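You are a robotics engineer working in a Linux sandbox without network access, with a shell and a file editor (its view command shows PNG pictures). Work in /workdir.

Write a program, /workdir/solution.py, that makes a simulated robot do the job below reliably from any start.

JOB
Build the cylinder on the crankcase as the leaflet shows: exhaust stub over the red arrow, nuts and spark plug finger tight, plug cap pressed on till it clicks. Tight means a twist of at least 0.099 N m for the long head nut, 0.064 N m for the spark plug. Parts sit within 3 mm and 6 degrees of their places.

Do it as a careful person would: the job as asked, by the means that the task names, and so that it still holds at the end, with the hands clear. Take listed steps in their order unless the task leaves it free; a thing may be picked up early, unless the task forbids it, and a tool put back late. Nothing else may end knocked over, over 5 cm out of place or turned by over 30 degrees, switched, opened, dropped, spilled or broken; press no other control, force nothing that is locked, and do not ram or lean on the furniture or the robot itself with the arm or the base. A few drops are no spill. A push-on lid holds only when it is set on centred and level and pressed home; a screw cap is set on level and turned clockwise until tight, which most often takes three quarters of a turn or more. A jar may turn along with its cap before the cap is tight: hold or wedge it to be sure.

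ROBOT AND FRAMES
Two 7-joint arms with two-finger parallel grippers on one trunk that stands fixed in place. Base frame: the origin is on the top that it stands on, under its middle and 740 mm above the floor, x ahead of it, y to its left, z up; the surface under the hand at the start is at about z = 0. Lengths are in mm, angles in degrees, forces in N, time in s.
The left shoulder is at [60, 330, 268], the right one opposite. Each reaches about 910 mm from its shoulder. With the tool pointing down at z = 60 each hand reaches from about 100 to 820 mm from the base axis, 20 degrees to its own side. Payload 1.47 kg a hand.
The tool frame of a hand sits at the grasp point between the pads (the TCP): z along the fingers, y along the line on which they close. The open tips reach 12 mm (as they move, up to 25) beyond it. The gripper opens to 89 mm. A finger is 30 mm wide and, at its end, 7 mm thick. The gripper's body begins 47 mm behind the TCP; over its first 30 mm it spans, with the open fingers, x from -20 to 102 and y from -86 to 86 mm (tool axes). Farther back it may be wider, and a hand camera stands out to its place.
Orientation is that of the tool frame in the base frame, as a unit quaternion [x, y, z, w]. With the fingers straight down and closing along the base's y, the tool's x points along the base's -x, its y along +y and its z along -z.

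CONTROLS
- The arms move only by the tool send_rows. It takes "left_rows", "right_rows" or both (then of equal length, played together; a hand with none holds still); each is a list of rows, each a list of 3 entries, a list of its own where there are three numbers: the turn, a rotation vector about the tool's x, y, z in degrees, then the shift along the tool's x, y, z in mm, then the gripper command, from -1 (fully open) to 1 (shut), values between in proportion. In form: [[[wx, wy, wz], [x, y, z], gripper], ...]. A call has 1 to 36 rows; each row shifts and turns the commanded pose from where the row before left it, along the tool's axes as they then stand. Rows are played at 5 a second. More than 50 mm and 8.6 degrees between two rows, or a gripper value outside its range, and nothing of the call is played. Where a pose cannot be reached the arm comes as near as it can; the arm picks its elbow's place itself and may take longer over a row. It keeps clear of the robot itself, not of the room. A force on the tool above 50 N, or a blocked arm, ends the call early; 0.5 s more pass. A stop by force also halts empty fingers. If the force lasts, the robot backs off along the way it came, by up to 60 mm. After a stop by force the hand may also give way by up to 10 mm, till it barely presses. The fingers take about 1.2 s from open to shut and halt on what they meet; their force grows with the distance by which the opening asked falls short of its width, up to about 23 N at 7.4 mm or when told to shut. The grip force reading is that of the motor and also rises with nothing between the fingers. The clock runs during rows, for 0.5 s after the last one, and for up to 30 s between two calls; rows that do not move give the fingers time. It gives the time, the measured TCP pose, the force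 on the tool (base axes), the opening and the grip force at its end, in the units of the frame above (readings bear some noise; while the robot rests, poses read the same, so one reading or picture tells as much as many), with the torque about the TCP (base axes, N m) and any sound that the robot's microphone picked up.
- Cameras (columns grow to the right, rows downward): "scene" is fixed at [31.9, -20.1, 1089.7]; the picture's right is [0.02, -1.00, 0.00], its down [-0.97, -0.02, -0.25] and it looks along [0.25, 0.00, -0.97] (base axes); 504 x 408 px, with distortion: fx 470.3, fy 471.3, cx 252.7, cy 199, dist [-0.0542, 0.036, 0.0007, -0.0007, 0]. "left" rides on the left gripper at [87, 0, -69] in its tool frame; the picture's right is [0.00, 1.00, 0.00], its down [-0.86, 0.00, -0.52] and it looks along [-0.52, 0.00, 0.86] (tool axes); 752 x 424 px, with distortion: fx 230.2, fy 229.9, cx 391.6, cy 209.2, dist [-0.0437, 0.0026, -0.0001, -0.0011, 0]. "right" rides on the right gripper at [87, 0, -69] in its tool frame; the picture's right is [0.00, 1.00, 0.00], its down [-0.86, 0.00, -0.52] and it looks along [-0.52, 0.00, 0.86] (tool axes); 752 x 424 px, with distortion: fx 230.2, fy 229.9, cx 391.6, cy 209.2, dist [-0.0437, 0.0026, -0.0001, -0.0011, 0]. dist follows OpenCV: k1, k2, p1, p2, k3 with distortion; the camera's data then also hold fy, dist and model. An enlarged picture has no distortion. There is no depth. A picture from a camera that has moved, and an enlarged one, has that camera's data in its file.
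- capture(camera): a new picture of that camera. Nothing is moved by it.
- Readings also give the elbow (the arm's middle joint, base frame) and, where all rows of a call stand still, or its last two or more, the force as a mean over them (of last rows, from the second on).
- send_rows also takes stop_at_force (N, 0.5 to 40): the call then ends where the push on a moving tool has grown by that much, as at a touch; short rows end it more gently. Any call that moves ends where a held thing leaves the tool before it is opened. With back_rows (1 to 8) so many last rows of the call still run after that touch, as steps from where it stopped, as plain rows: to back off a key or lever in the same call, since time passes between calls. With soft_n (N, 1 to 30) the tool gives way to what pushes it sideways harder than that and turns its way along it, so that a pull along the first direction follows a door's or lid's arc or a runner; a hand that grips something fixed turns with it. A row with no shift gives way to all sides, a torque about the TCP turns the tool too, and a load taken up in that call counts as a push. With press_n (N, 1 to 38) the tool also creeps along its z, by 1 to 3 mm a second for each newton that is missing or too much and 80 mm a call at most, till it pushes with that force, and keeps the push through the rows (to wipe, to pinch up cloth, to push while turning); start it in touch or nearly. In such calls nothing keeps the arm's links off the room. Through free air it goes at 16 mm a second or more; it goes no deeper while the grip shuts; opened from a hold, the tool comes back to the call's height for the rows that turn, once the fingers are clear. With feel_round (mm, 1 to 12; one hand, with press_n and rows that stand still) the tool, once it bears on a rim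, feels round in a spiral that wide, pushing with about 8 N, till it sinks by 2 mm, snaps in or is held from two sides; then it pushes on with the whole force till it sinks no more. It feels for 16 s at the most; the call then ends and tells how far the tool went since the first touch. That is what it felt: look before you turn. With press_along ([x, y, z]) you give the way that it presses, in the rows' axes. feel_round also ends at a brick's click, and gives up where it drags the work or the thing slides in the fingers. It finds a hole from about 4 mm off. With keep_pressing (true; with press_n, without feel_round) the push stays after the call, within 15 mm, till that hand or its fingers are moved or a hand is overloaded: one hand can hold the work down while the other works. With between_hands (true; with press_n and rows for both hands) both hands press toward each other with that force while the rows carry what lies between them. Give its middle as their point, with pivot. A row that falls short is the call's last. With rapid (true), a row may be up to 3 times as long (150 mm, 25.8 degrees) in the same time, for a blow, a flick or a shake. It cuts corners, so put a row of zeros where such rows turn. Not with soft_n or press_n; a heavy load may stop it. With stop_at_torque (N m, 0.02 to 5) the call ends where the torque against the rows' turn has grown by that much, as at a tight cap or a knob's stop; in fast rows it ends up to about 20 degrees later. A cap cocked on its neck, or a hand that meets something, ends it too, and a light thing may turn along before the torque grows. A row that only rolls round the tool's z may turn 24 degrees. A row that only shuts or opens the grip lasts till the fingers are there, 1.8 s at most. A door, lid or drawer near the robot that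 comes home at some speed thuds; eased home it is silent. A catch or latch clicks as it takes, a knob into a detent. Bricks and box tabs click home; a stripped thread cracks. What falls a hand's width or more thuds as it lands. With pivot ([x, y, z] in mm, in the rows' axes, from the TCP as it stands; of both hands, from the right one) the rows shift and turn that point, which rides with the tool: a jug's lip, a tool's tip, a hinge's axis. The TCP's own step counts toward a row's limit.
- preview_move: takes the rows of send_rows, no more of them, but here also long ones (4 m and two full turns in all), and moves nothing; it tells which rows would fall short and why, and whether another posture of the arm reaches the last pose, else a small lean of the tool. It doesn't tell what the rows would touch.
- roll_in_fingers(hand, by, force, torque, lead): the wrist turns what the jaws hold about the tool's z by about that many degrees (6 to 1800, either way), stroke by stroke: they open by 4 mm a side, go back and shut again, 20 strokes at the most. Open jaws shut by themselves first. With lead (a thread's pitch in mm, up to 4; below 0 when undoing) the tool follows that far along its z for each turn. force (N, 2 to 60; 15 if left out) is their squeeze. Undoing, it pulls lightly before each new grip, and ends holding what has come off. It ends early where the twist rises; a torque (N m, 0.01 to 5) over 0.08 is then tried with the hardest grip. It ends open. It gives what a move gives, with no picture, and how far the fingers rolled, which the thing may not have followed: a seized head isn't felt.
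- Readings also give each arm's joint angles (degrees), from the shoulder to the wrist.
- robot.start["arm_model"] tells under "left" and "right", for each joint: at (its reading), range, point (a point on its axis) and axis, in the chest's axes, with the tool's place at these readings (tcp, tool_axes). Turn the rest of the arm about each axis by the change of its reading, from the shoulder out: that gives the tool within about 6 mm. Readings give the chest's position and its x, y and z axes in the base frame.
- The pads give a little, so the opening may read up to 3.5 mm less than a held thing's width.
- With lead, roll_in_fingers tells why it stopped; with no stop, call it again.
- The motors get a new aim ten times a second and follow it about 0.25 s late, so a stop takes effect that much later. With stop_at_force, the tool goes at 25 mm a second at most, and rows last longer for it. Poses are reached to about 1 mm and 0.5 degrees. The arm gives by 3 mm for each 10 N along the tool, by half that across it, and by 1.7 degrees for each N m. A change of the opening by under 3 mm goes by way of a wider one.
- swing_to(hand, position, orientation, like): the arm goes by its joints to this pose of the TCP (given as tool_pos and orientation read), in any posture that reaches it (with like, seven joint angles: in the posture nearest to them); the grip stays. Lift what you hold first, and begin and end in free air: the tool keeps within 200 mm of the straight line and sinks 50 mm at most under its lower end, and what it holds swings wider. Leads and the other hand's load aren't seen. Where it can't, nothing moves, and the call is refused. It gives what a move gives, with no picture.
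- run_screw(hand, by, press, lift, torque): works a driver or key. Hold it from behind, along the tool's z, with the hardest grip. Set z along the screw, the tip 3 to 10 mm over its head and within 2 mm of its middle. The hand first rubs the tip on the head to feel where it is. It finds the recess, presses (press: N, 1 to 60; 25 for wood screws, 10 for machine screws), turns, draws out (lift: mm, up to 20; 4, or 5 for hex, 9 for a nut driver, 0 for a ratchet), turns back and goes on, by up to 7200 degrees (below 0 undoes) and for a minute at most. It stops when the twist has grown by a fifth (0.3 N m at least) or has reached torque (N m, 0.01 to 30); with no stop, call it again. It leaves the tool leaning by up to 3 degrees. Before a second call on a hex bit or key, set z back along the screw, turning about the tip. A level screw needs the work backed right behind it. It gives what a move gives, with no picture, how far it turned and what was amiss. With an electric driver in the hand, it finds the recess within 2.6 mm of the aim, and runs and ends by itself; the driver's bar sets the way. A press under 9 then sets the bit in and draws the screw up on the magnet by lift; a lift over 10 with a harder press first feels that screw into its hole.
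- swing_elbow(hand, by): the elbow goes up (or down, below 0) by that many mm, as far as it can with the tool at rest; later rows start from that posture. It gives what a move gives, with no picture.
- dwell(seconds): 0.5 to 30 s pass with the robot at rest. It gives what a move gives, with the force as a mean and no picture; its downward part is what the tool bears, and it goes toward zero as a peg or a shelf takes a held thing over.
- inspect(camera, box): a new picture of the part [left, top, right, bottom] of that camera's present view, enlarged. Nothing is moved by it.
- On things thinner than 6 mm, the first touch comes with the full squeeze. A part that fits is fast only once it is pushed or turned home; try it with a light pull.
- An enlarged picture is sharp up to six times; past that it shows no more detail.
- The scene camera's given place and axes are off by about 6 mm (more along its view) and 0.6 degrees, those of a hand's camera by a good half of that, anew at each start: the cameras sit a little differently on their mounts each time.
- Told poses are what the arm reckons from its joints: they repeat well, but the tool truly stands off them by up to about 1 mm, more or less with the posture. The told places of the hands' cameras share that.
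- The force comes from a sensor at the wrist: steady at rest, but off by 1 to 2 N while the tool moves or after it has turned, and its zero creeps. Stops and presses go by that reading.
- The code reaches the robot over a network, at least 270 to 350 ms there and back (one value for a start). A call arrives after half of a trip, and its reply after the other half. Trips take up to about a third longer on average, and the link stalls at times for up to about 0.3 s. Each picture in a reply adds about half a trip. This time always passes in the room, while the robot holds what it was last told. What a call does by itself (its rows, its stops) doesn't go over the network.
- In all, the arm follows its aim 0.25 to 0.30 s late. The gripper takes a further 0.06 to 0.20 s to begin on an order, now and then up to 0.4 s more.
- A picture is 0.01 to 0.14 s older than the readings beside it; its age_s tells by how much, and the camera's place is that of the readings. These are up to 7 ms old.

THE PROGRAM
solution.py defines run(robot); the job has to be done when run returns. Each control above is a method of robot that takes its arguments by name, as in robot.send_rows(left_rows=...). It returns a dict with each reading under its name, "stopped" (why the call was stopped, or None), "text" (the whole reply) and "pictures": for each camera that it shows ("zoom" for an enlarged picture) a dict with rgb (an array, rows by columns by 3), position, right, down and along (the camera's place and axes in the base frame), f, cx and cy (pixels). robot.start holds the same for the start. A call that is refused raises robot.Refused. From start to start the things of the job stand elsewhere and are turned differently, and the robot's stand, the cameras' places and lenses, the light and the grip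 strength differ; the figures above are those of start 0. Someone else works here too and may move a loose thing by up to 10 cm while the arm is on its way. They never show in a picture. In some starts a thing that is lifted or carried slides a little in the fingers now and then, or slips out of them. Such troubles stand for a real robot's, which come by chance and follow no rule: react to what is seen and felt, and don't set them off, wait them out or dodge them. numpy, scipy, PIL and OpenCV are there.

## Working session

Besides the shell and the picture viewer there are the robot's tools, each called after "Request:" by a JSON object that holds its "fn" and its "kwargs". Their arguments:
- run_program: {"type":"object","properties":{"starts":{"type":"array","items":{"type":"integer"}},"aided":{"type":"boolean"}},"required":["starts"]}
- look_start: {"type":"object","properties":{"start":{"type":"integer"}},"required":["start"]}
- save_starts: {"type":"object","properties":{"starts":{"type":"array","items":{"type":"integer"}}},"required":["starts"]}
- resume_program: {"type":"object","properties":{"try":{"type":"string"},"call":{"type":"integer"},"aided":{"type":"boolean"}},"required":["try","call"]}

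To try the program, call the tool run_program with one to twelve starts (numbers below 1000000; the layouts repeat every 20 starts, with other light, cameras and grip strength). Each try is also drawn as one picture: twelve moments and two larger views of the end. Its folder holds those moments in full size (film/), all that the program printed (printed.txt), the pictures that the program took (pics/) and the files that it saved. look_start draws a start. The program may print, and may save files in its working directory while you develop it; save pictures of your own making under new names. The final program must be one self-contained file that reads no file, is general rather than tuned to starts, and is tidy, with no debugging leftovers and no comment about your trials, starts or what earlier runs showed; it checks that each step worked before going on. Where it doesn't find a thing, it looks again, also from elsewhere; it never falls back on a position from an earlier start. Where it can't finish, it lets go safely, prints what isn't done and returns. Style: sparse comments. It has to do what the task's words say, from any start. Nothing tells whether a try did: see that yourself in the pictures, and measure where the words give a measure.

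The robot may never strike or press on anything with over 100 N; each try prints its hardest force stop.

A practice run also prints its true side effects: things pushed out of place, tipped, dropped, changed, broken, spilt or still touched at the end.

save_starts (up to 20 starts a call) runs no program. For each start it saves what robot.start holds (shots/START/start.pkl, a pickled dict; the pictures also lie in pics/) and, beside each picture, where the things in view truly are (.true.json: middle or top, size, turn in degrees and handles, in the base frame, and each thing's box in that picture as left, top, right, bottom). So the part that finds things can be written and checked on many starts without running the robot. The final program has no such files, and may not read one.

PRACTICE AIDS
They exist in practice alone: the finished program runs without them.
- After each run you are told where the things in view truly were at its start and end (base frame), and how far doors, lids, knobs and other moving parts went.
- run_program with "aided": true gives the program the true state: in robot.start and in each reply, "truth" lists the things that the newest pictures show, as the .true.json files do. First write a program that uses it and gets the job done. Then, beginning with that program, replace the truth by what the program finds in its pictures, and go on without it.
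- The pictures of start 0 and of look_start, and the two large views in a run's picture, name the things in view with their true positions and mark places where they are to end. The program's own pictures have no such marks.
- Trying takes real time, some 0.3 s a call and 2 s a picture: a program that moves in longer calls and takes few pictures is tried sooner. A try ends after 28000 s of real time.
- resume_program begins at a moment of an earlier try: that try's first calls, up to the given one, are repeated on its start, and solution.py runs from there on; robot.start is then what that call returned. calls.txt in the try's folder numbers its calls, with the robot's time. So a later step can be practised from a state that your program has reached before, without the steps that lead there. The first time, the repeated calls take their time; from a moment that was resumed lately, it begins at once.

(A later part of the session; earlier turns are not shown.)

```bash
cd /workdir && cat src/10_geom.py src/20_models.py src/30_vision.py
```

```text
"""Builds the cylinder on the crankcase with two arms and their hand cameras."""
from collections import namedtuple
from functools import cached_property, lru_cache

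import cv2
import numpy as np
from scipy.optimize import least_squares
from scipy.spatial.transform import Rotation

X, Y, Z = np.eye(3)


# Geometry. A pose is a 4 x 4 matrix; lengths are in mm, angles in degrees.

def unit(v):
    v = np.asarray(v, float)
    return v / np.maximum(np.linalg.norm(v, axis=-1, keepdims=True), 1e-9)


def norm(v):
    return float(np.linalg.norm(v))


def wrap(angle, period=360):
    return (angle + period / 2) % period - period / 2


def ramp(value, none, full):
    return np.clip((value - none) / (full - none), 0, 1)


def best_of(found):
    return max(found, key=lambda pair: pair[0])


def pose(place=(0, 0, 0), turn=(0, 0, 0)):
    T = np.eye(4)
    T[:3, :3] = Rotation.from_rotvec(np.radians(turn)).as_matrix()
    T[:3, 3] = place
    return T


def spin(axis, angle):
    return pose(turn=axis * angle)


def placed(T, place):
    T = T.copy()
    T[:3, 3] = place
    return T


def shifted(T, by):
    return placed(T, T[:3, 3] + by)


def apply(T, points):
    return np.asarray(points, float) @ T[:3, :3].T + T[:3, 3]


def inv(T):
    return np.linalg.inv(T)


def turn_of(T):
    return Rotation.from_matrix(T[:3, :3]).as_rotvec(degrees=True)


def heading(v):
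    return float(np.degrees(np.arctan2(v[1], v[0])))


def angle_between(a, b):
    return float(np.degrees(np.arccos(np.clip(unit(a) @ unit(b), -1, 1))))


def tilt_of(T):
    return angle_between(T[:3, 2], Z)


def pointed(T, axis=Z):
    """T, turned the shortest way until its z lies along the axis."""
    return placed(spin(unit(np.cross(T[:3, 2], axis)), angle_between(T[:3, 2], axis)) @ T, T[:3, 3])


def apart(A, B):
    return norm((A - B)[:3, 3]), norm(turn_of(inv(A) @ B))


def between(A, B, share):
    return placed(A @ pose(turn=turn_of(inv(A) @ B) * share), A[:3, 3] + (B - A)[:3, 3] * share)


def stepped(poses, step, turn):
    way = [poses[0]]
    for A, B in zip(poses, poses[1:]):
        count = int(max(np.divide(apart(A, B), (step, turn)))) + 1
        way += [between(A, B, (k + 1) / count) for k in range(count)]
    return way


def hand_down(place, facing, lean=0):
    """Tool pose with the camera on the side given by facing; lean lifts that side."""
    return pose(place) @ spin(Z, facing) @ spin(X, 180) @ spin(Y, lean)


def ring(radius, sides=32):
    a = np.arange(sides) * 2 * np.pi / sides
    return radius * np.c_[np.cos(a), np.sin(a)]


def lattice(*lines):
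    return np.stack(np.meshgrid(*lines, indexing='ij'), -1).astype(float)


def oblong(hx, hy, corner=0):
    a = np.radians(np.linspace(0, 90, 6 if corner else 1))
    return np.vstack([np.c_[sx * (hx - corner) + corner * np.cos(a + k * np.pi / 2),
                            sy * (hy - corner) + corner * np.sin(a + k * np.pi / 2)]
                      for k, (sx, sy) in enumerate(((1, 1), (-1, 1), (-1, -1), (1, -1)))])


class Shape:
    """Convex solids, and edges as rows of (start, end, normal, other normal)."""

    def __init__(self, solids=(), edges=np.zeros((0, 4, 3)), sharp=np.zeros(0, bool)):
        self.solids, self.edges, self.sharp = list(solids), edges, sharp
        self.samples = {}

    def __add__(self, other):
        return Shape(self.solids + other.solids, np.vstack([self.edges, other.edges]),
                     np.r_[self.sharp, other.sharp])

    def at(self, T):
        R = T[:3, :3].T
        solids = [(apply(T, corners), normals @ R, offsets + normals @ R @ T[:3, 3])
                  for corners, normals, offsets in self.solids]
        edges = self.edges @ R
        edges[:, :2] += T[:3, 3]
        return Shape(solids, edges, self.sharp)

    def copies(self, places):
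        return sum((self.at(pose([x, y, 0])) for x, y in places), Shape())

    def plain(self):
        return Shape(self.solids)

    def corners(self):
        return np.vstack([solid[0] for solid in self.solids])

    def hides(self, points, eye):
        hidden = np.zeros(len(points), bool)
        rays = unit(eye - points)
        length = np.linalg.norm(eye - points, axis=1)
        for _, normals, offsets in self.solids:
            slope = rays @ normals.T + 1e-9
            t = (offsets - 0.08 - points @ normals.T) / slope
            enter = np.where(slope < 0, t, 0).max(1).clip(0)
            hidden |= enter < np.minimum(np.where(slope > 0, t, 1e9).min(1), length)
        return hidden

    @cached_property
    def bounds(self):
        return np.array([[corners.min(0), corners.max(0)] for corners, _, _ in self.solids]).reshape(-1, 2, 3)

    def clearance(self, points, enough=15.0):
        low, high = self.bounds[:, 0] - enough, self.bounds[:, 1] + enough
        for k in np.flatnonzero(((low < points.max(0)) & (high > points.min(0))).all(1)):
            near = points[((points > low[k]) & (points < high[k])).all(1)]
            if len(near):
                _, normals, offsets = self.solids[k]
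                enough = min(enough, (near @ normals.T - offsets).max(1).min())
        return enough

    def tops(self, places):
        tops = np.zeros(len(places))
        for top, (_, normals, offsets) in zip(self.bounds[:, 1, 2], self.solids):
            inside = (np.c_[places, np.full(len(places), top - 0.01)] @ normals.T <= offsets).all(1)
            tops[inside] = np.maximum(tops[inside], top)
        return tops

    def outline(self, eye, step):
        """Points and tangents of the edges that show from eye."""
        if step not in self.samples:
            along = self.edges[:, 1] - self.edges[:, 0]
            ends = np.r_[0, np.cumsum(np.linalg.norm(along, axis=1))]
            s = np.arange(step / 2, ends[-1], step)
            k = np.searchsorted(ends, s) - 1
            tangents = unit(along)[k]
            self.samples[step] = k, self.edges[k, 0] + tangents * (s - ends[k])[:, None], tangents
        k, points, tangents = self.samples[step]
        front = np.einsum('ijk,ik->ij', self.edges[:, 2:], eye - self.edges[:, 0]) > 0
        shows = np.where(self.sharp, front.any(1), front[:, 0] != front[:, 1])[k]
        shows[shows] = ~self.hides(points[shows], eye)
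        return points[shows], tangents[shows]


def prism(section, low, high, taper=1.0, rim=True):
    n = len(section)
    a, b = np.c_[section, np.full(n, low)], np.c_[section * taper, np.full(n, high)]
    a2, b2 = np.roll(a, -1, 0), np.roll(b, -1, 0)
    side, up = unit(np.cross(a2 - a, b - a)), np.tile(Z, (n, 1))
    edges = np.vstack([np.stack([a, a2, side, -up], 1), np.stack([b, b2, side, up], 1),
                       np.stack([a, b, side, np.roll(side, 1, 0)], 1)])
    solid = np.vstack([a, b]), np.vstack([side, Z, -Z]), np.r_[(side * a).sum(1), high, -low]
    return Shape([solid], edges, np.repeat([rim, rim, n <= 6], n))


def box(x0, x1, y0, y1, z0, z1):
    return prism(np.array([[x1, y1], [x0, y1], [x0, y0], [x1, y0]], float), z0, z1)


def lathe(*profile):
    """A turned part from (height, radius) pairs; only its steps count as sharp."""
    shape = Shape()
    for k, ((z0, r0), (z1, r1)) in enumerate(zip(profile, profile[1:])):
        if z1 > z0:
            piece = prism(ring(r0), z0, z1, r1 / r0)
            piece.sharp[:32] = k == 0 or profile[k - 1][0] == z0
            piece.sharp[32:64] = k + 2 == len(profile) or profile[k + 2][0] == z1
            shape += piece
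    return shape


def drawn(loop, height, normal=Z, closed=True):
    a = np.c_[loop, np.full(len(loop), height)]
    n = np.tile(normal, (len(a), 1))
    edges = np.stack([a, np.roll(a, -1, 0), n, n], 1)[:len(a) - (not closed)]
    return Shape((), edges, np.ones(len(edges), bool))


# The things of the job. The crankcase's frame lies on the table, its arrow pointing along -x.

STUDS = np.array([[-29, 29], [29, -29], [29, 29], [-29, -29]], float)
BOARD_TOP, PLATE_TOP, DECK, STUD_TOP = 10.0, 20.0, 72.0, 176.0
ARROW = np.array([[-57, 15], [-70, 0], [-57, -15]], float)

PLATE = prism(oblong(72, 70), BOARD_TOP, PLATE_TOP) + drawn(ARROW, PLATE_TOP + 0.3)
STUD = lathe((DECK, 4), (STUD_TOP - 1.5, 4), (STUD_TOP, 2.6)) + prism(ring(4.1), 159.9, 160.1)
CASTING = (STUD.copies(STUDS)
           + prism(oblong(55, 46), PLATE_TOP, 30).plain()
           + prism(oblong(50, 40), 30, 64, np.array([0.8, 1])).plain()
           + box(-14, 14, -64, 64, 26, 52).plain()
           + prism(oblong(40, 40, 11), 64, DECK).plain() + drawn(oblong(40, 40, 11), DECK)
           + drawn(ring(23), DECK) + drawn(ring(6.2), DECK).copies(STUDS[:2])
           + lathe((DECK, 20), (103, 20), (107, 17)))
CRANKCASE = PLATE + CASTING
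BOARD = (box(-88, 180, -390, 390, 0, BOARD_TOP)
         + box(-15, 15, -3.8, 3.8, 0, 17).copies([(-40, -130 - 55 * k) for k in range(4)])
         + box(-32, 32, -2.5, 2.5, 0, 17).copies(lattice([-17, 110], [288, 322]).reshape(-1, 2)))
HOLDERS = (box(81, 111, -261, -231, 0, 23) + prism(ring(3.5, 8), 0, 16).copies([(95, -133), (95, -187)])
           + prism(ring(6, 8), 0, 21).copies([(95, -310)]))
LEAFLET = prism(np.array([[-2.0, 0], [200, 0], [149, 265], [-2, 5]]), -210, 210).at(spin(X, 90))
TABLE = box(-300, 1000, -1000, 1000, -100, 0)
MAST = box(-40, 76, -29, 29, 78, 104) + prism(ring(53, 12), 0, 80) + box(-75, 10, -18, 18, 100, 900)
ROBOT = MAST + (prism(ring(68, 16), 0, 14) + prism(ring(54, 16), 0, 200)
                + prism(ring(70, 16), 200, 340)).copies([(60, 330), (60, -330)])


def eared_ring():
    a = np.radians(np.linspace(-90, 90, 13))
    b = np.radians(np.linspace(16.9, 73.1, 8))
    quarter = np.vstack([np.c_[41 + 9 * np.cos(a), 9 * np.sin(a)], 31 * np.c_[np.cos(b), np.sin(b)]])
    return np.vstack([quarter @ spin(Z, -45 - 90 * k)[:2, :2] for k in range(4)])


def bore(radius, low, high):
    return drawn(ring(radius), high) + drawn(ring(radius), low, -Z)


def head_fins():
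    half = Shape()
    for y, x0, x1 in ((4, 18, 42.5), (-4, 18, 42.5), (11.7, 15.3, 42.5), (-11.7, 15.3, 42.5),
                      (20, -21, 21), (27.4, -19, 19), (35, -20, 20), (42, -26.5, 26.5)):
        half += box(x0, x1, y - 1, y + 1, 11.7, 23).plain()
        half += drawn(oblong((x1 - x0) / 2, 1) + [(x0 + x1) / 2, y], 23)
    return half + half.at(spin(Z, 180))


DOWEL = lathe((0.1, 5.2), (13.9, 5.2)) + bore(4.4, 0, 14)
WASHER = lathe((0, 8), (1.6, 8)).plain() + bore(8, 0, 1.6) + bore(4.3, 0, 1.6)
NUT = prism(ring(7.2, 6), 0.1, 19.9) + bore(3.7, 0, 20)
PLUG = (lathe((0, 6.7), (11, 6.7), (11, 9.9), (13, 9.9), (13.1, 9.2), (16.8, 9.2))
        + prism(ring(11.9, 6), 16.8, 25.4)
        + lathe((25.4, 9.6), (27.8, 9.4), (27.8, 6), (54, 5.9), (54, 2.4), (58, 2.4), (60, 3.15), (64, 2.2)))
CAP = (lathe((0, 10.4), (11.9, 10.4), (12.3, 9.5), (12.3, 9.5), (39.6, 9.5), (41.5, 10.3), (47.4, 9.5),
             (50.5, 6.5), (50.5, 6.5), (55.6, 6.5)) + drawn(ring(3.4), 55.6))
BASE_GASKET = (prism(oblong(40, 40, 11), 0, 1).plain() + drawn(oblong(40, 40, 11), 1)
               + drawn(ring(23), 1) + drawn(ring(6.2), 1).copies(STUDS))
HEAD_GASKET = ((prism(ring(31), 0, 1) + prism(ring(9), 0, 1).copies(STUDS)).plain()
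               + drawn(eared_ring(), 1) + drawn(ring(20.8), 1) + drawn(ring(4.7), 1).copies(STUDS))
STUB = lathe((42, 14), (52, 14), (52, 16), (60, 16)) + drawn(ring(10.8), 60)
STUB = STUB.at(pose([0, 0, 25.4], -90 * Y))
FINS = ((prism(oblong(40, 40, 12.5), 0, 42, 45 / 40) + prism(oblong(45, 45, 14), 42, 66)).plain()
        + drawn(oblong(44.8, 44.8, 14), 66) + drawn(ring(20.3), 66) + drawn(ring(27), 66)
        + (drawn(ring(5.9), 66) + drawn(ring(8.1), 66)).copies(STUDS))
BARREL = FINS + STUB
HEAD = (prism(oblong(43.7, 43.7, 13.7), 0, 11.7) + drawn(ring(7.5), 11.7) + head_fins()
        + (prism(ring(9.8), 11.7, 24) + drawn(ring(4.5), 24)).copies(STUDS))


# Pictures, and fitting shapes to their edges.

class View:
    def __init__(self, picture, mount, cover, balance):
        self.rgb, self.balance = picture['rgb'].astype(np.float32), balance
        self.f, self.centre = picture['f'], np.array([picture['cx'], picture['cy']])
        self.told = camera_pose(picture)
        self.camera = self.told @ mount
        self.cover = cover
        self.soft = cv2.GaussianBlur(np.sqrt(self.rgb + 12) * 20, (0, 0), 0.9)
        self.layers = {}

    @property
    def eye(self):
        return self.camera[:3, 3]

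    def project(self, points):
        local = (points - self.eye) @ self.camera[:3, :3]
        return self.f * local[..., :2] / np.maximum(local[..., 2:], 1) + self.centre

    def ray(self, pixels):
        flat = (np.asarray(pixels, float) - self.centre) / self.f
        return unit(flat @ self.camera[:3, :2].T + self.camera[:3, 2])

    def on_level(self, pixels, height):
        ray = self.ray(pixels)
        return self.eye + ray * (height - self.eye[2]) / np.minimum(ray[..., 2:], -0.01)

    def scale(self, point):
        return self.f / max((point - self.eye) @ self.camera[:3, 2], 1)

    def holds(self, pixels, margin=4):
        return ((pixels > margin) & (pixels < np.array(self.rgb.shape[1::-1]) - margin)).all(-1)

    @cached_property
    def cues(self):
        r, g, b = cv2.GaussianBlur(np.float32(self.rgb * self.balance + 3), (0, 0), 0.8).transpose(2, 0, 1)
        usual_r, usual_b = (cv2.medianBlur(np.uint8(c.clip(1, 255)), 61) for c in (r, b))
        glare = ramp(self.rgb[..., 1], 225, 245) * ramp(self.rgb[..., 1] - self.rgb[..., 2], 30, 50)
        return {'red': ramp(g / r, 0.6, 0.45) * ramp(b / g, 0.6, 0.75) * ramp(r, 25, 45),
                'copper': ramp(g / r, 0.68, 0.6) * ramp(b / g, 0.78, 0.68) * ramp(r, 60, 100),
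                'brass': (ramp((b - 1.5 * g) / r, -0.755, -0.855) * ramp(g / r, 1.1, 1.0)
                          * ramp(b / g, 0.85, 0.7) * ramp(r, 25, 45)).clip(glare),
                'green': ramp(g / r, 1.0, 1.12) * ramp(g, 20, 35),
                'dark': ramp(np.maximum(r, g) / usual_r, 0.65, 0.4),
                'pale': ramp(b / r, 0.65, 0.8) * ramp(g / r, 1.25, 1.1) * ramp(b / usual_b, 1.15, 1.5),
                'paper': b / 255}

    def mask(self, shape, margin=0):
        mask = np.zeros(self.rgb.shape[:2], np.uint8)
        for corners, _, _ in shape.solids:
            if ((corners - self.eye) @ self.camera[:3, 2]).min() > 5:
                cv2.fillConvexPoly(mask, cv2.convexHull(np.int32(self.project(corners).round())), 1)
        return cv2.dilate(mask, np.ones((2 * int(margin) + 1,) * 2, np.uint8)) > 0

    def spots(self, cue, size, height, known):
        """Places at that height where a patch of the cue stands alone, the clearest first."""
        grid = lattice(np.arange(0, 680, 2), np.arange(-640, 640, 2), [height])[:, :, 0]
        pixels = self.project(grid)
        plan = sample(self.cues[cue] * ~self.mask(known + self.cover, 3), pixels) * self.holds(pixels)
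        sigma = size / 6
        response = cv2.GaussianBlur(plan, (0, 0), sigma) - (1.8 if size < 50 else 1.1) * cv2.GaussianBlur(plan, (0, 0), 2.5 * sigma)
        window = np.ones((2 * int(2 * sigma) + 1,) * 2)
        peaks = (response == cv2.dilate(response, window)) & (response > 0.015)
        return grid[peaks][np.argsort(-response[peaks])]

    @cached_property
    def directions(self):
        """Edge directions as doubled angles, of even strength."""
        gy, gx = np.gradient(self.soft, axis=(0, 1))
        xx, yy, xy = (gx * gx).sum(2), (gy * gy).sum(2), (gx * gy).sum(2)
        return cv2.GaussianBlur(np.dstack([xx - yy, 2 * xy]) / (xx + yy + 30)[..., None], (0, 0), 1)

    def support(self, pixels, across, spread):
        """How clear an edge of the right direction lies within spread of each pixel."""
        spread = max(1, round(spread))
        if spread not in self.layers:
            disc = cv2.getStructuringElement(cv2.MORPH_ELLIPSE, (2 * spread - 1,) * 2)
            layers = [np.float32(ramp(self.directions @ way, 0.25, 0.85)) for way in ring(1, 8)]
            self.layers[spread] = np.stack([cv2.GaussianBlur(cv2.dilate(layer, disc), (0, 0), 0.3 + spread / 3)
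                                            for layer in layers])
        layer = np.round(np.arctan2(across[:, 1], across[:, 0]) * 8 / np.pi).astype(int) % 8
        inside = self.holds(pixels, 1)
        column, row = np.moveaxis(np.int32(pixels + 0.5), -1, 0) * inside
        return self.layers[spread][layer, row, column] * inside

    def outline(self, shape, T):
        step = 2.0 ** round(np.log2(5 / self.scale(T[:3, 3])))
        points, tangents = shape.outline(apply(inv(T), self.eye), step)
        points, tangents = apply(T, points), tangents @ T[:3, :3].T
        seen_length = np.linalg.norm(np.cross(tangents, unit(points - self.eye)), axis=1).cumsum()
        even = np.diff(np.floor(seen_length), prepend=0) > 0
        points, tangents = points[even], tangents[even]
        shows = self.holds(self.project(points))
        shows[shows] = ~self.cover.hides(points[shows], self.eye)
        points, tangents = points[shows], tangents[shows]
        pixels = self.project(points)
        along = unit(self.project(points + 0.1 * tangents) - pixels)
        return points, pixels, along, along[:, ::-1] * [1, -1], shows.sum() / max(len(shows), 1)

    def edge_offsets(self, pixels, along, across, reach):
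        """For each pixel, the way across to the likeliest edge, and whether there is one."""
        s = np.arange(-reach - 2, reach + 3)
        grid = pixels[:, None] + across[:, None] * s[:, None]
        strip = sum(sample(self.soft, grid + along[:, None] * t) for t in (-2, -1, 0, 1, 2)) / 5
        slope = np.linalg.norm(strip[:, 2:] - strip[:, :-2], axis=2) / 2
        before, here, after = slope[:, :-2], slope[:, 1:-1], slope[:, 2:]
        peak = (here >= before) & (here > after) & (here > 2.5)
        merit = peak * here / (here + 10) * np.exp(-(s[2:-2] / reach) ** 2)
        best = np.arange(len(pixels)), merit.argmax(1)
        bend = np.minimum(before + after - 2 * here, -1e-6)[best]
        return s[2:-2][best[1]] + np.clip((before - after)[best] / (2 * bend), -1, 1), peak[best]


def camera_pose(picture):
    T = pose(picture['position'])
    axes = np.array([picture['right'], picture['down'], picture['along']]).T
    T[:3, :3] = Rotation.from_matrix(axes).as_matrix()
    return T


def white_balance(rgb):
    r, g, b = rgb.transpose(2, 0, 1)
    wood = (b < 0.75 * r) & (b > 0.45 * g) & (g > 0.65 * r) & (g < r)
    return np.array([150, 118, 78]) / np.median(rgb[wood], 0) if wood.any() else np.ones(3)


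def sample(image, pixels):
    return cv2.remap(image, pixels.astype(np.float32), None, cv2.INTER_LINEAR,
                     borderMode=cv2.BORDER_REPLICATE)


FLAT = (50, 50, 0.001, 0.001, 0.001, 30)
UPRIGHT = (50, 50, 50, 0.001, 0.001, 30)
FREE = (50, 50, 50, 30, 30, 30)


def refine(view, shape, T, slack=FLAT, reach=2.5, axes=np.eye(3), prior=None):
    """Fits the pose to edges within reach; slack is its freedom along and about the axes."""
    prior = T if prior is None else prior
    stiffness = np.kron(np.eye(2), axes.T) / np.array(slack)[:, None]
    widest = max(3, reach * view.scale(T[:3, 3]))
    for width in np.r_[np.geomspace(widest, 3, 6), 3]:
        points, pixels, along, across, _ = view.outline(shape, T)
        if len(points) < 10:
            break
        offsets, found = view.edge_offsets(pixels, along, across, int(width))
        edge = pixels + across * offsets[:, None]
        plane = unit(np.cross(view.ray(edge), view.ray(edge + along)))
        plane *= view.f / np.linalg.norm(points - view.eye, axis=1)[:, None]
        local = apply(inv(T), points)
        for spread in (width, width / 2, width / 4):
            points = apply(T, local)
            miss = ((points - view.eye) * plane).sum(1)
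            weight = found / np.sqrt(1 + (miss / spread) ** 2) / (1 + width / 2)
            J = np.c_[plane, np.radians(np.cross(points - T[:3, 3], plane))]
            drift = np.r_[(T - prior)[:3, 3], turn_of(T @ inv(prior))]
            step = -np.linalg.lstsq(np.vstack([J * weight[:, None], stiffness]),
                                    np.r_[miss * weight, stiffness @ drift], rcond=None)[0]
            T = placed(pose(turn=step[3:]) @ T, T[:3, 3] + step[:3])
    return T


def match(view, shape, T):
    """The share of the shape's edges that the picture bears out."""
    points, pixels, along, across, shown = view.outline(shape, T)
    if len(points) < 15:
        return 0.0
    offsets, found = view.edge_offsets(pixels, along, across, 4)
    c, s = sample(view.directions, pixels[None])[0].T
    aligned = c * (across[:, 0] ** 2 - across[:, 1] ** 2) + 2 * s * across.prod(1) > 0.7 * np.hypot(c, s)
    close = np.abs(offsets) < 1.0 + 0.08 * view.scale(T[:3, 3])
    return float((found & close & aligned).mean() * min(1, shown / 0.3))


def sweep(view, shape, T, span, step, axes=(X, Y)):
    """The best place for the shape on a grid round T, with its score."""
    points, _, _, across, shown = view.outline(shape, T)
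    if len(points) < 10:
        return 0.0, T
    keep = np.unique(np.linspace(0, len(points) - 1, 250).astype(int))
    points, across = points[keep], across[keep]
    line = np.arange(-int(span / step), int(span / step) + 1) * step
    moves = (line[:, None, None] * axes[0] + line[None, :, None] * axes[1]).reshape(-1, 3)
    support = view.support(view.project(points + moves[:, None]), across, 0.6 * step * view.scale(T[:3, 3]))
    score = support.mean(1) * min(1, shown / 0.3)
    return float(score.max()), shifted(T, moves[score.argmax()])


def locate(view, shape, guesses, span, step, slack=FLAT, tries=3):
    swept = sorted((sweep(view, shape, T, span, step) for T in guesses), key=lambda found: -found[0])
    fits = [refine(view, shape, T, slack, 1.5 * step) for _, T in swept[:tries]]
    return best_of((match(view, shape, T), T) for T in fits)


def crossing(views, points):
    """Where the views' lines of sight to their points meet."""
    rays = [unit(point - view.eye) for view, point in zip(views, points)]
    across = [np.eye(3) - np.outer(ray, ray) for ray in rays]
    return np.linalg.solve(sum(across), sum(A @ view.eye for A, view in zip(across, views)))


def find_leaflet(views, case):
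    """The pose of the middle of the leaflet's lower edge, from its pale margin."""
    slope = np.array([0.5, 0, 0.866])
    rim = [(y * Y, slope) for y in range(-200, 201, 10)]
    rim += [(side * 210 * Y + up * slope, -side * Y) for side in (1, -1) for up in range(4, 50, 5)]
    inside, outside = (np.array([7 * Z + point + way * inward for point, inward in rim]) for way in (3, -4))

    def contrast(T):
        total = 0
        for view in views:
            pixels = view.project(apply(T, [inside, outside]))
            paper, table = sample(view.cues['paper'], pixels)
            total += np.clip(paper - table, -0.2, 0.2) @ view.holds(pixels).all(0)
        return total

    T = pose(case[:3, 3] + 230 * X)
    for lines in ((range(-110, 120, 4), [0], range(-12, 13, 2)), ([0], range(-250, 251, 4), [0]),
                  (range(-4, 5, 2), range(-6, 7, 3), np.arange(-1.5, 2, 0.5))):
        tries = [T @ pose([x, y, 0], Z * yaw) for x, y, yaw in lattice(*lines).reshape(-1, 3)]
        T = max(tries, key=contrast)
    return T


def reconcile(views, fits):
    """The camera's seat on its mount and the crankcase's pose that make the fits agree."""
    marks = np.vstack([np.c_[STUDS, np.full(4, STUD_TOP)], np.c_[2 * STUDS, np.full(4, PLATE_TOP)]])
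    seen = [apply(inv(view.camera) @ T, marks) for view, T in zip(views, fits)]

    def unpack(x):
        return pose(x[:3], x[3:6]), pose([x[6], x[7], 0], Z * x[8])

    def misses(x):
        mount, case = unpack(x)
        gaps = [apply(view.told @ mount, local) - apply(case, marks + 0.9 * Z) for view, local in zip(views, seen)]
        return np.r_[np.ravel(gaps), x[:3] / 8, x[3:6]]

    result = least_squares(misses, np.r_[np.zeros(6), fits[0][:2, 3], heading(fits[0][:3, 0])])
    return *unpack(result.x), np.abs(result.fun[:-6]).max()


def calibrate(views, case):
    def redness(T):
        arrow = apply(T, [[[*ARROW.mean(0), PLATE_TOP]]])
        return sum(sample(view.cues['red'], view.project(arrow)).item() for view in views)

    for span, step, depths in (16, 2, range(-8, 9, 4)), (4, 1, (-3, 0, 3)), (2, 0.5, (-1.5, 0, 1.5)):
        guesses = [shifted(case, Z * depth) for depth in depths]
        mount, case, miss = reconcile(views, [locate(view, CRANKCASE, guesses, span, step, FREE)[1] for view in views])
        for view in views:
            view.camera = view.told @ mount
        case = max((case @ spin(Z, yaw) for yaw in range(0, 360, 90)), key=redness)
    return mount, case, miss
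```

```bash
cd /workdir && cat src/40_arm.py src/50_parts.py
```

```text
# The arms.

OPEN, WRIST, FOLDED = 88.8, 247.0, 175.0


def tip_reach(gap):
    return np.sqrt(55 ** 2 - (gap / 2 - 9) ** 2) - 30


@lru_cache(None)
def hand_boxes(gap):
    """The finger boxes and the body boxes of a hand, in its tool frame."""
    y, tip = gap / 2, tip_reach(gap)
    knuckle_y = np.interp(gap, [0, 45, OPEN], [53, 73, 87])
    knuckle_z = np.interp(gap, [0, 45, OPEN], [-34, -44, -60])
    side = [(-15, 15, y, y + 7, tip - 38, tip), (-8, 8, y + 7, y + 13.5, tip - 50, tip - 8),
            (-14, 14, y + 2, y + 20, -50, tip - 38), (-8, 8, y + 13, y + 36, -70, tip - 50),
            (-8, 8, 40, knuckle_y, -90, knuckle_z)]
    both = [b for s in side for b in (s, (s[0], s[1], -s[3], -s[2], s[4], s[5]))]
    return both[:4], both[4:] + [(-25, 25, -51, 51, -80, -46), (-37, 37, -51, 51, -190, -80),
                                 (-58, -30, -20, 20, -120, -78), (74, 114, -14, 14, -102, -61),
                                 (30, 90, -6, 6, -120, -82)]


@lru_cache(None)
def hand_shape(gap):
    fingers, body = hand_boxes(gap)
    return sum((box(*b).plain() for b in fingers + body[:7]), Shape())


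@lru_cache(None)
def hand_points(gap, step=4):
    def skin(limits, spacing):
        low, high = np.array(limits[::2]), np.array(limits[1::2])
        grid = lattice(*(np.linspace(a, b, int((b - a) / spacing) + 2) for a, b in zip(low, high)))
        return grid[((grid == low) | (grid == high)).any(-1)]

    fingers, body = hand_boxes(gap)
    return np.vstack([skin(b, step) for b in fingers]), np.vstack([skin(b, step + 8) for b in body])


class Trouble(Exception):
    """A step did not go as planned."""


class Missing(Exception):
    """A part is nowhere to be seen."""


class Arm:
    def __init__(self, robot, side):
        self.robot, self.side = robot, side
        start = robot.start
        model = start['arm_model'][side]
        chest = pose(start['chest position'])
        chest[:3, :3] = np.array(start['chest axes']).T
        self.heard_click = False
        self.read(start)
        self.aim, self.grip = self.tool, -1.0
        self.zero, self.limits = np.array(model['at']), np.array(model['range']).T
        self.limits[1, 3] = FOLDED
        self.pivots = apply(chest, model['point'])
        self.axes = unit(np.array(model['axis']) @ chest[:3, :3].T)
        self.zero_tool = placed(self.tool, apply(chest, model['tcp']))
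        self.shoulder = self.pivots[0]
        self.outward = np.sign(self.shoulder[1])
        self.lens = start['pictures'][side]
        self.camera = inv(self.tool) @ camera_pose(self.lens)
        self.mount, self.balance = np.eye(4), np.ones(3)
        self.case = self.load = self.held = self.width = None
        self.way_out = ()
        self.lookout = hand_down([390, self.outward * 210, 400], 0)
        self.beside = hand_down([200, self.outward * 550, 480], self.outward * 30)
        self.behind = hand_down([-220, self.outward * 525, 540], self.outward * 145)

    def read(self, reply):
        self.tool = pose(reply[self.side + '_tool_pos'])
        self.tool[:3, :3] = Rotation.from_quat(reply[self.side + '_orientation']).as_matrix()
        self.gap = reply[self.side + '_finger_gap']
        self.force = np.array(reply.get(self.side + '_mean force', reply[self.side + '_wrist_force']))
        self.joints = np.array(reply[self.side + '_joint angles'])
        self.reply = reply
        self.heard_click |= any(line.startswith('heard') and ('snap' in line or 'click' in line)
                                for line in reply['text'].splitlines())
        return reply

    @property
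    def place(self):
        return self.tool[:3, 3]

    @property
    def lag(self):
        return (self.aim - self.tool)[:3, 3]

    @property
    def wound(self):
        """How far the last joint is turned clockwise, seen along the fingers."""
        return self.joints[6] * np.sign(self.axes[6] @ self.zero_tool[:3, 2])

    def forward(self, joints):
        T, pivots, axes = np.eye(4), [], []
        turns = Rotation.from_rotvec(self.axes * np.radians(joints - self.zero)[:, None]).as_matrix()
        for R, pivot, axis in zip(turns, self.pivots, self.axes):
            pivots.append(apply(T, pivot))
            axes.append(T[:3, :3] @ axis)
            T = T @ np.vstack([np.c_[R, pivot - R @ pivot], [0, 0, 0, 1]])
        return T @ self.zero_tool, np.array(pivots), np.array(axes)

    def posture(self, T, margin=1):
        """Joint angles for T with the elbow up, or None if that is out of easy reach."""
        wrist = apply(T, -WRIST * Z) - self.shoulder
        joints = np.array([heading(wrist) * self.axes[0, 2], -10, 0, 130, 0, 60, 0])
        now, _, axes = self.forward(joints)
        joints[6] = np.degrees(np.arctan2(np.cross(now[:3, 0], T[:3, 0]) @ axes[6], now[:3, 0] @ T[:3, 0]))
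        for _ in range(30):
            now, pivots, axes = self.forward(joints)
            miss = np.r_[(T - now)[:3, 3], 200 * np.radians(turn_of(T @ inv(now)))]
            if norm(miss) < 0.3:
                joints[6] = wrap(joints[6])
                spare = np.minimum(joints - self.limits[0], self.limits[1] - joints)
                spare = np.r_[spare, joints[3] - 32, joints[5] - 2]
                return joints if (spare > margin * np.array([10, 10, 10, 4, 10, 10, 14, 10, 10])).all() else None
            J = np.vstack([np.cross(axes, now[:3, 3] - pivots).T, 200 * axes.T])
            J[:, 2] = 0
            step = np.degrees(np.linalg.solve(J.T @ J + 20 * np.eye(7), J.T @ miss))
            joints += step * min(1, 20 / np.abs(step).max())
        return None

    def limbs(self, joints):
        """Points along the middle of the forearm and the wrist."""
        T, pivots, _ = self.forward(joints)
        knots = [pivots[3], pivots[5], apply(T, -WRIST * Z), apply(T, -190 * Z)]
        return np.vstack([np.linspace(a, b, 6) for a, b in zip(knots, knots[1:])])

    def polar(self, T):
        """Radius, height and bearing about the shoulder; the wrist's bearing, its roll and its lean."""
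        out = T[:3, 3] - self.shoulder
        upright = pointed(T, -Z)
        away = heading(apply(T, -WRIST * Z) - self.shoulder)
        return np.r_[norm(out[:2]), out[2], heading(out), away, wrap(heading(upright[:3, 0]) - away),
                     turn_of(T @ inv(upright))]

    def roll(self, T):
        return self.polar(T)[4]

    def arc(self, A, B):
        """Poses from A to B round the shoulder; the wrist rolls on its own, which leaves the elbow in place."""
        a, b = self.polar(A), self.polar(B)
        turn = np.hypot(b[3] - a[3], norm((b - a)[5:]))
        length = np.hypot(norm((b - a)[:2]), max(a[0], b[0]) * np.radians(b[2] - a[2]))
        way = np.linspace(a, b, int(max(length / 44, turn / 8.2)) + 2)
        rolls, half = np.linspace(a[4], b[4], int(abs(b[4] - a[4]) / 23) + 2), len(way) // 2
        steps = ([(q, a[4]) for q in way[:half]] + [(way[half], roll) for roll in rolls]
                 + [(q, b[4]) for q in way[half + 1:]])
        return [pose(self.shoulder + apply(spin(Z, q[2]), [q[0], 0, q[1]]), q[5:]) @ hand_down(0, q[3] + roll)
                for q, roll in steps]

    def rows(self, poses, step=45):
        rows = []
        for A, B in zip([self.aim, *poses], poses):
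            only_rolls = np.allclose(A[:, 2:], B[:, 2:], 0, 1e-8)
            way = stepped([A, B], step, 23.5 if only_rolls else 8.4)
            changes = [inv(C) @ D for C, D in zip(way, way[1:])]
            rows += [self.row(turn_of(change), change[:3, 3]) for change in changes]
        return rows

    def row(self, turn=(0, 0, 0), shift=(0, 0, 0)):
        return [[round(float(v), 4) for v in turn], [round(float(v), 4) for v in shift], self.grip]

    def send(self, rows, **options):
        """Plays the rows; tells whether they ran to their end."""
        for k in range(0, len(rows), 36):
            reply = self.read(self.robot.send_rows(**{self.side + '_rows': rows[k:k + 36]}, **options))
            for turn, shift, _ in rows[k:k + 36]:
                self.aim = self.aim @ pose(shift, turn)
            distance, angle = apart(self.aim, self.tool)
            if reply['stopped'] or 'press_n' in options or distance > 6 or angle > 3:
                self.aim = self.tool
                return False
        return True

    def move(self, *poses, step=45):
        if not self.send(self.rows(poses + poses[-1:], step)):
            raise Trouble(f'the {self.side} arm did not get there ({self.reply["stopped"] or "out of reach"})')

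    def feel(self, *poses, force):
        """Moves gently; tells whether it got there without a touch."""
        return self.send(self.rows(poses, 4.9), stop_at_force=force)

    def withdraw(self):
        self.move(*self.way_out, step=20)
        self.way_out = ()

    def holding(self):
        return abs(self.gap - self.width) < 3.5

    def check_hold(self):
        if not self.holding():
            raise Trouble(f'the {self.load.kind.name} slipped from the fingers')

    def set_opening(self, gap):
        self.grip = float(np.clip(1 - 2 * gap / OPEN, -1, 1))

    def open_to(self, gap, **options):
        self.set_opening(gap)
        self.send([self.row()] * 2, **options)

    def swing(self, T):
        self.read(self.robot.swing_to(hand=self.side, position=T[:3, 3].tolist(),
                                      orientation=Rotation.from_matrix(T[:3, :3]).as_quat().tolist(),
                                      like=self.posture(T).tolist()))
        self.aim = self.tool

    def picture(self, frame=(140, 0, 640, 282)):
        zoom = self.robot.inspect(camera=self.side, box=[int(round(v)) for v in frame])['pictures']['zoom']
        self.tool = camera_pose(zoom) @ inv(self.camera)
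        return View(zoom, self.mount, hand_shape(round(self.gap)).at(self.tool), self.balance)

    def look(self, point, radius):
        """An enlarged picture of what lies within radius of the point."""
        local = apply(inv(self.tool @ self.camera @ self.mount), point)
        depth = max(local[2], 20)
        flat = local[:2] / depth
        size = np.array(self.lens['rgb'].shape[1::-1])
        share = self.lens['f'] * radius / depth * np.hypot(1, flat[1]) / size[1]
        half = size * np.clip(share, 1 / 12, 1 / 2)
        flat *= 1 + self.lens['dist'][0] * min(flat @ flat, 4)
        middle = np.clip(self.lens['f'] * flat + [self.lens['cx'], self.lens['cy']], half, size - half)
        return self.picture(np.r_[middle - half, middle + half])


# The kinds of parts: how each looks, is held and goes on.

Grip = namedtuple('Grip', 'hand width opening cost use')
Pinch = namedtuple('Pinch', 'offset heights width openings turns')
Lying = namedtuple('Lying', 'height tilts station width')
Thread = namedtuple('Thread', 'strokes torque')
Fitting = namedtuple('Fitting', 'mouth through end force')


def pinching(point, facing, lean, width, aside=None):
    """The tool pose with the fingertips at the point; leaning pads hold nearer their low corner."""
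    aside = np.sign(lean) * (aside or 3 + 0.22 * abs(lean))
    return hand_down(point, facing, lean) @ pose([aside, 0, -tip_reach(width)])


class Kind:
    """fitting gives the heights of the part's foot where it meets its guide, is on it and is let go."""

    def __init__(self, name, shape, cue, period, places, level, fitting, pinch, lying=None):
        self.name, self.shape, self.cue, self.period = name, shape, cue, period
        self.seats = [pose([x, y, level]) for x, y in places]
        self.fitting, self.pinch, self.lying = fitting, pinch, lying
        corners = shape.corners()
        self.height = round(corners[:, 2].max() + corners[:, 2].min(), 1)
        self.middle = Z * self.height / 2
        self.girth = np.linalg.norm(corners[:, :2], axis=1).max()
        self.radius = np.linalg.norm(corners - self.middle, axis=1).max()
        self.large = self.girth > 30
        self.reversible = self.height < 21
        self.likely = 0.65 if self.height < 2 else 0.45
        section = cv2.approxPolyDP(cv2.convexHull(np.float32(corners[:, :2])), 0.5, True)[:, 0].astype(float)
        self.hull = prism(section, 0, self.height).plain()
        rim = np.vstack([np.linspace(a, b, int(norm(b - a) / 12) + 1, endpoint=False)
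                         for a, b in zip(section, np.roll(section, -1, 0))])
        self.skin = np.vstack([np.c_[rim, np.full(len(rim), z)] for z in np.linspace(0, self.height, 4)])

    def slack(self, slack):
        return slack if self.period else slack[:5] + (0.001,)

    def centred(self, T, centre):
        return placed(T, centre) @ pose(-self.middle)

    def attitudes(self):
        """The ways in which it may rest, as (turns, height of its middle)."""
        period = 90 if self.period == 360 else self.period
        yield [spin(Z, yaw) for yaw in np.arange(0, period or 1, 7.5 if self.large else 15)], self.height / 2
        if self.lying:
            yaws = range(0, 180, 15) if self.reversible else range(0, 360, 10)
            for tilt in self.lying.tilts:
                yield ([spin(Z, yaw) @ spin(X, tilt) for yaw in yaws],
                       self.lying.height + max(0, np.cos(np.radians(tilt))) * self.height / 3)

    def lies(self, T):
        return self.lying is not None and tilt_of(T) > 35

    def grips(self, T):
        """Ways to hold it at T: fit for its seat, to stand it up, or only to shift it."""
        return self.lying_grips(T) if self.lies(T) else self.standing_grips()

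    def standing_grips(self):
        offset, heights, width, openings, turns = self.pinch
        for lean in (0, 20, -20, -30, 35, -37, 45) if self.lying else (0, 10, -10, 20, -20):
            use = 'stand' if lean and self.lying else 'fit'
            for turn, side, height, opening in lattice(turns if use == 'fit' else ROUND, (90, -90) if offset else [0],
                                                       heights, openings).reshape(-1, 4):
                hand = spin(Z, turn) @ pinching([offset, 0, height], side, lean, width)
                cost = (4 * heights.index(height) + 3 * openings.index(opening) + 8 * (turn not in turns)
                        + (40 + abs(lean) / 5) * bool(lean))
                yield Grip(hand, width, opening, cost, use)

    def lying_grips(self, T):
        width, station = self.lying.width, self.lying.station - self.height / 2
        for end, depth, spare in lattice((1, -1), (7.5, 5.5, 4.3), (14, 7)).reshape(-1, 3):
            axis, below = end * T[:3, 2], apply(T, self.middle) - depth * Z
            cost = (7.5 - depth) * 2 + (14 - spare) / 2
            uses = [('shift', lean) for lean in (0, 18, -18, 35)]
            if end > 0 or self.reversible:
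                uses += [('stand', lean) for lean in (-20, -25, -30, -35, 50, 60, 67)]
            for use, lean in uses:
                along = station * (use == 'stand' if self.reversible else end)
                along += depth / np.tan(np.radians(2 * abs(lean))) if lean else 0
                hand = pinching(below + along * axis, heading(axis) + 180 * (lean > 0), lean, width, 15)
                yield Grip(inv(T) @ hand, width, width + spare, cost + 5 * (lean > 0) + 60 * (use == 'shift'), use)
            for lean in (0, 20, -20, 35) if abs(axis[2]) < 0.2 else ():
                hand = pinching(below, heading(axis) + 90, lean, self.height)
                yield Grip(inv(T) @ hand, self.height, self.height + spare, cost + 65 + abs(lean) / 5, 'shift')


class Part:
    def __init__(self, kind, T):
        self.kind, self.pose, self.tries = kind, T, 0

    @property
    def centre(self):
        return apply(self.pose, self.kind.middle)


MIDDLE, ROUND = [(0, 0)], range(0, 360, 15)
dowel = Kind('dowel', DOWEL, 'dark', 0, STUDS[:2], 65, Fitting(STUD_TOP, 135, 104, 5),
             Pinch(0, (4, 7), 10.8, (24, 17), ROUND), Lying(5.4, [90], 9, 10.8))
base_gasket = Kind('base gasket', BASE_GASKET, 'green', 90, MIDDLE, 72, Fitting(STUD_TOP, 150, 121, 3),
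                   Pinch(0, (-4.5, -2, 0), 80, (OPEN,), range(0, 360, 90)))
barrel = Kind('barrel', BARREL, 'pale', 360, MIDDLE, 73, Fitting(STUD_TOP, 75.5, 71, 12),
              Pinch(30, (44,), 30, (42, 37), range(0, 360, 90)))
head_gasket = Kind('head gasket', HEAD_GASKET, 'copper', 90, MIDDLE, 139, Fitting(STUD_TOP, 155, 144, 3),
                   Pinch(0, (-4.5, -2, 0), 62, (74, 68), range(0, 360, 90)))
head = Kind('head', HEAD, 'pale', 180, MIDDLE, 140, Fitting(STUD_TOP, 142.5, 138.5, 10),
            Pinch(29, (14.5,), 28, (38, 34), (0, 180)))
washer = Kind('washer', WASHER, 'pale', 0, STUDS, 164, Fitting(STUD_TOP, 172, 168.5, 2.5),
              Pinch(0, (-4, -2, 0), 16, (28, 22), ROUND))
nut = Kind('nut', NUT, 'brass', 60, STUDS, 165.6, Fitting(STUD_TOP, 174.7, 170, 4),
           Pinch(0, (6, 11), 12.8, (27, 20), range(0, 360, 60)), Lying(6.4, [90], 14, 14.4))
plug = Kind('spark plug', PLUG, 'pale', 60, MIDDLE, 141, Fitting(152, 150, 145, 5),
            Pinch(0, (32,), 12, (28, 20), ROUND), Lying(9, [99, 74], 24, 22.5))
cap = Kind('plug cap', CAP, 'red', 0, MIDDLE, 168.5, Fitting(195, 175, 166, 5),
           Pinch(0, (24,), 19.6, (35, 28), ROUND), Lying(10, [90, 68], 31, 19.6))
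STEPS = dowel, base_gasket, barrel, head_gasket, head, washer, nut, plug, cap
THREADS = {nut: Thread(6, 0.15), plug: Thread(5, 0.09)}
```

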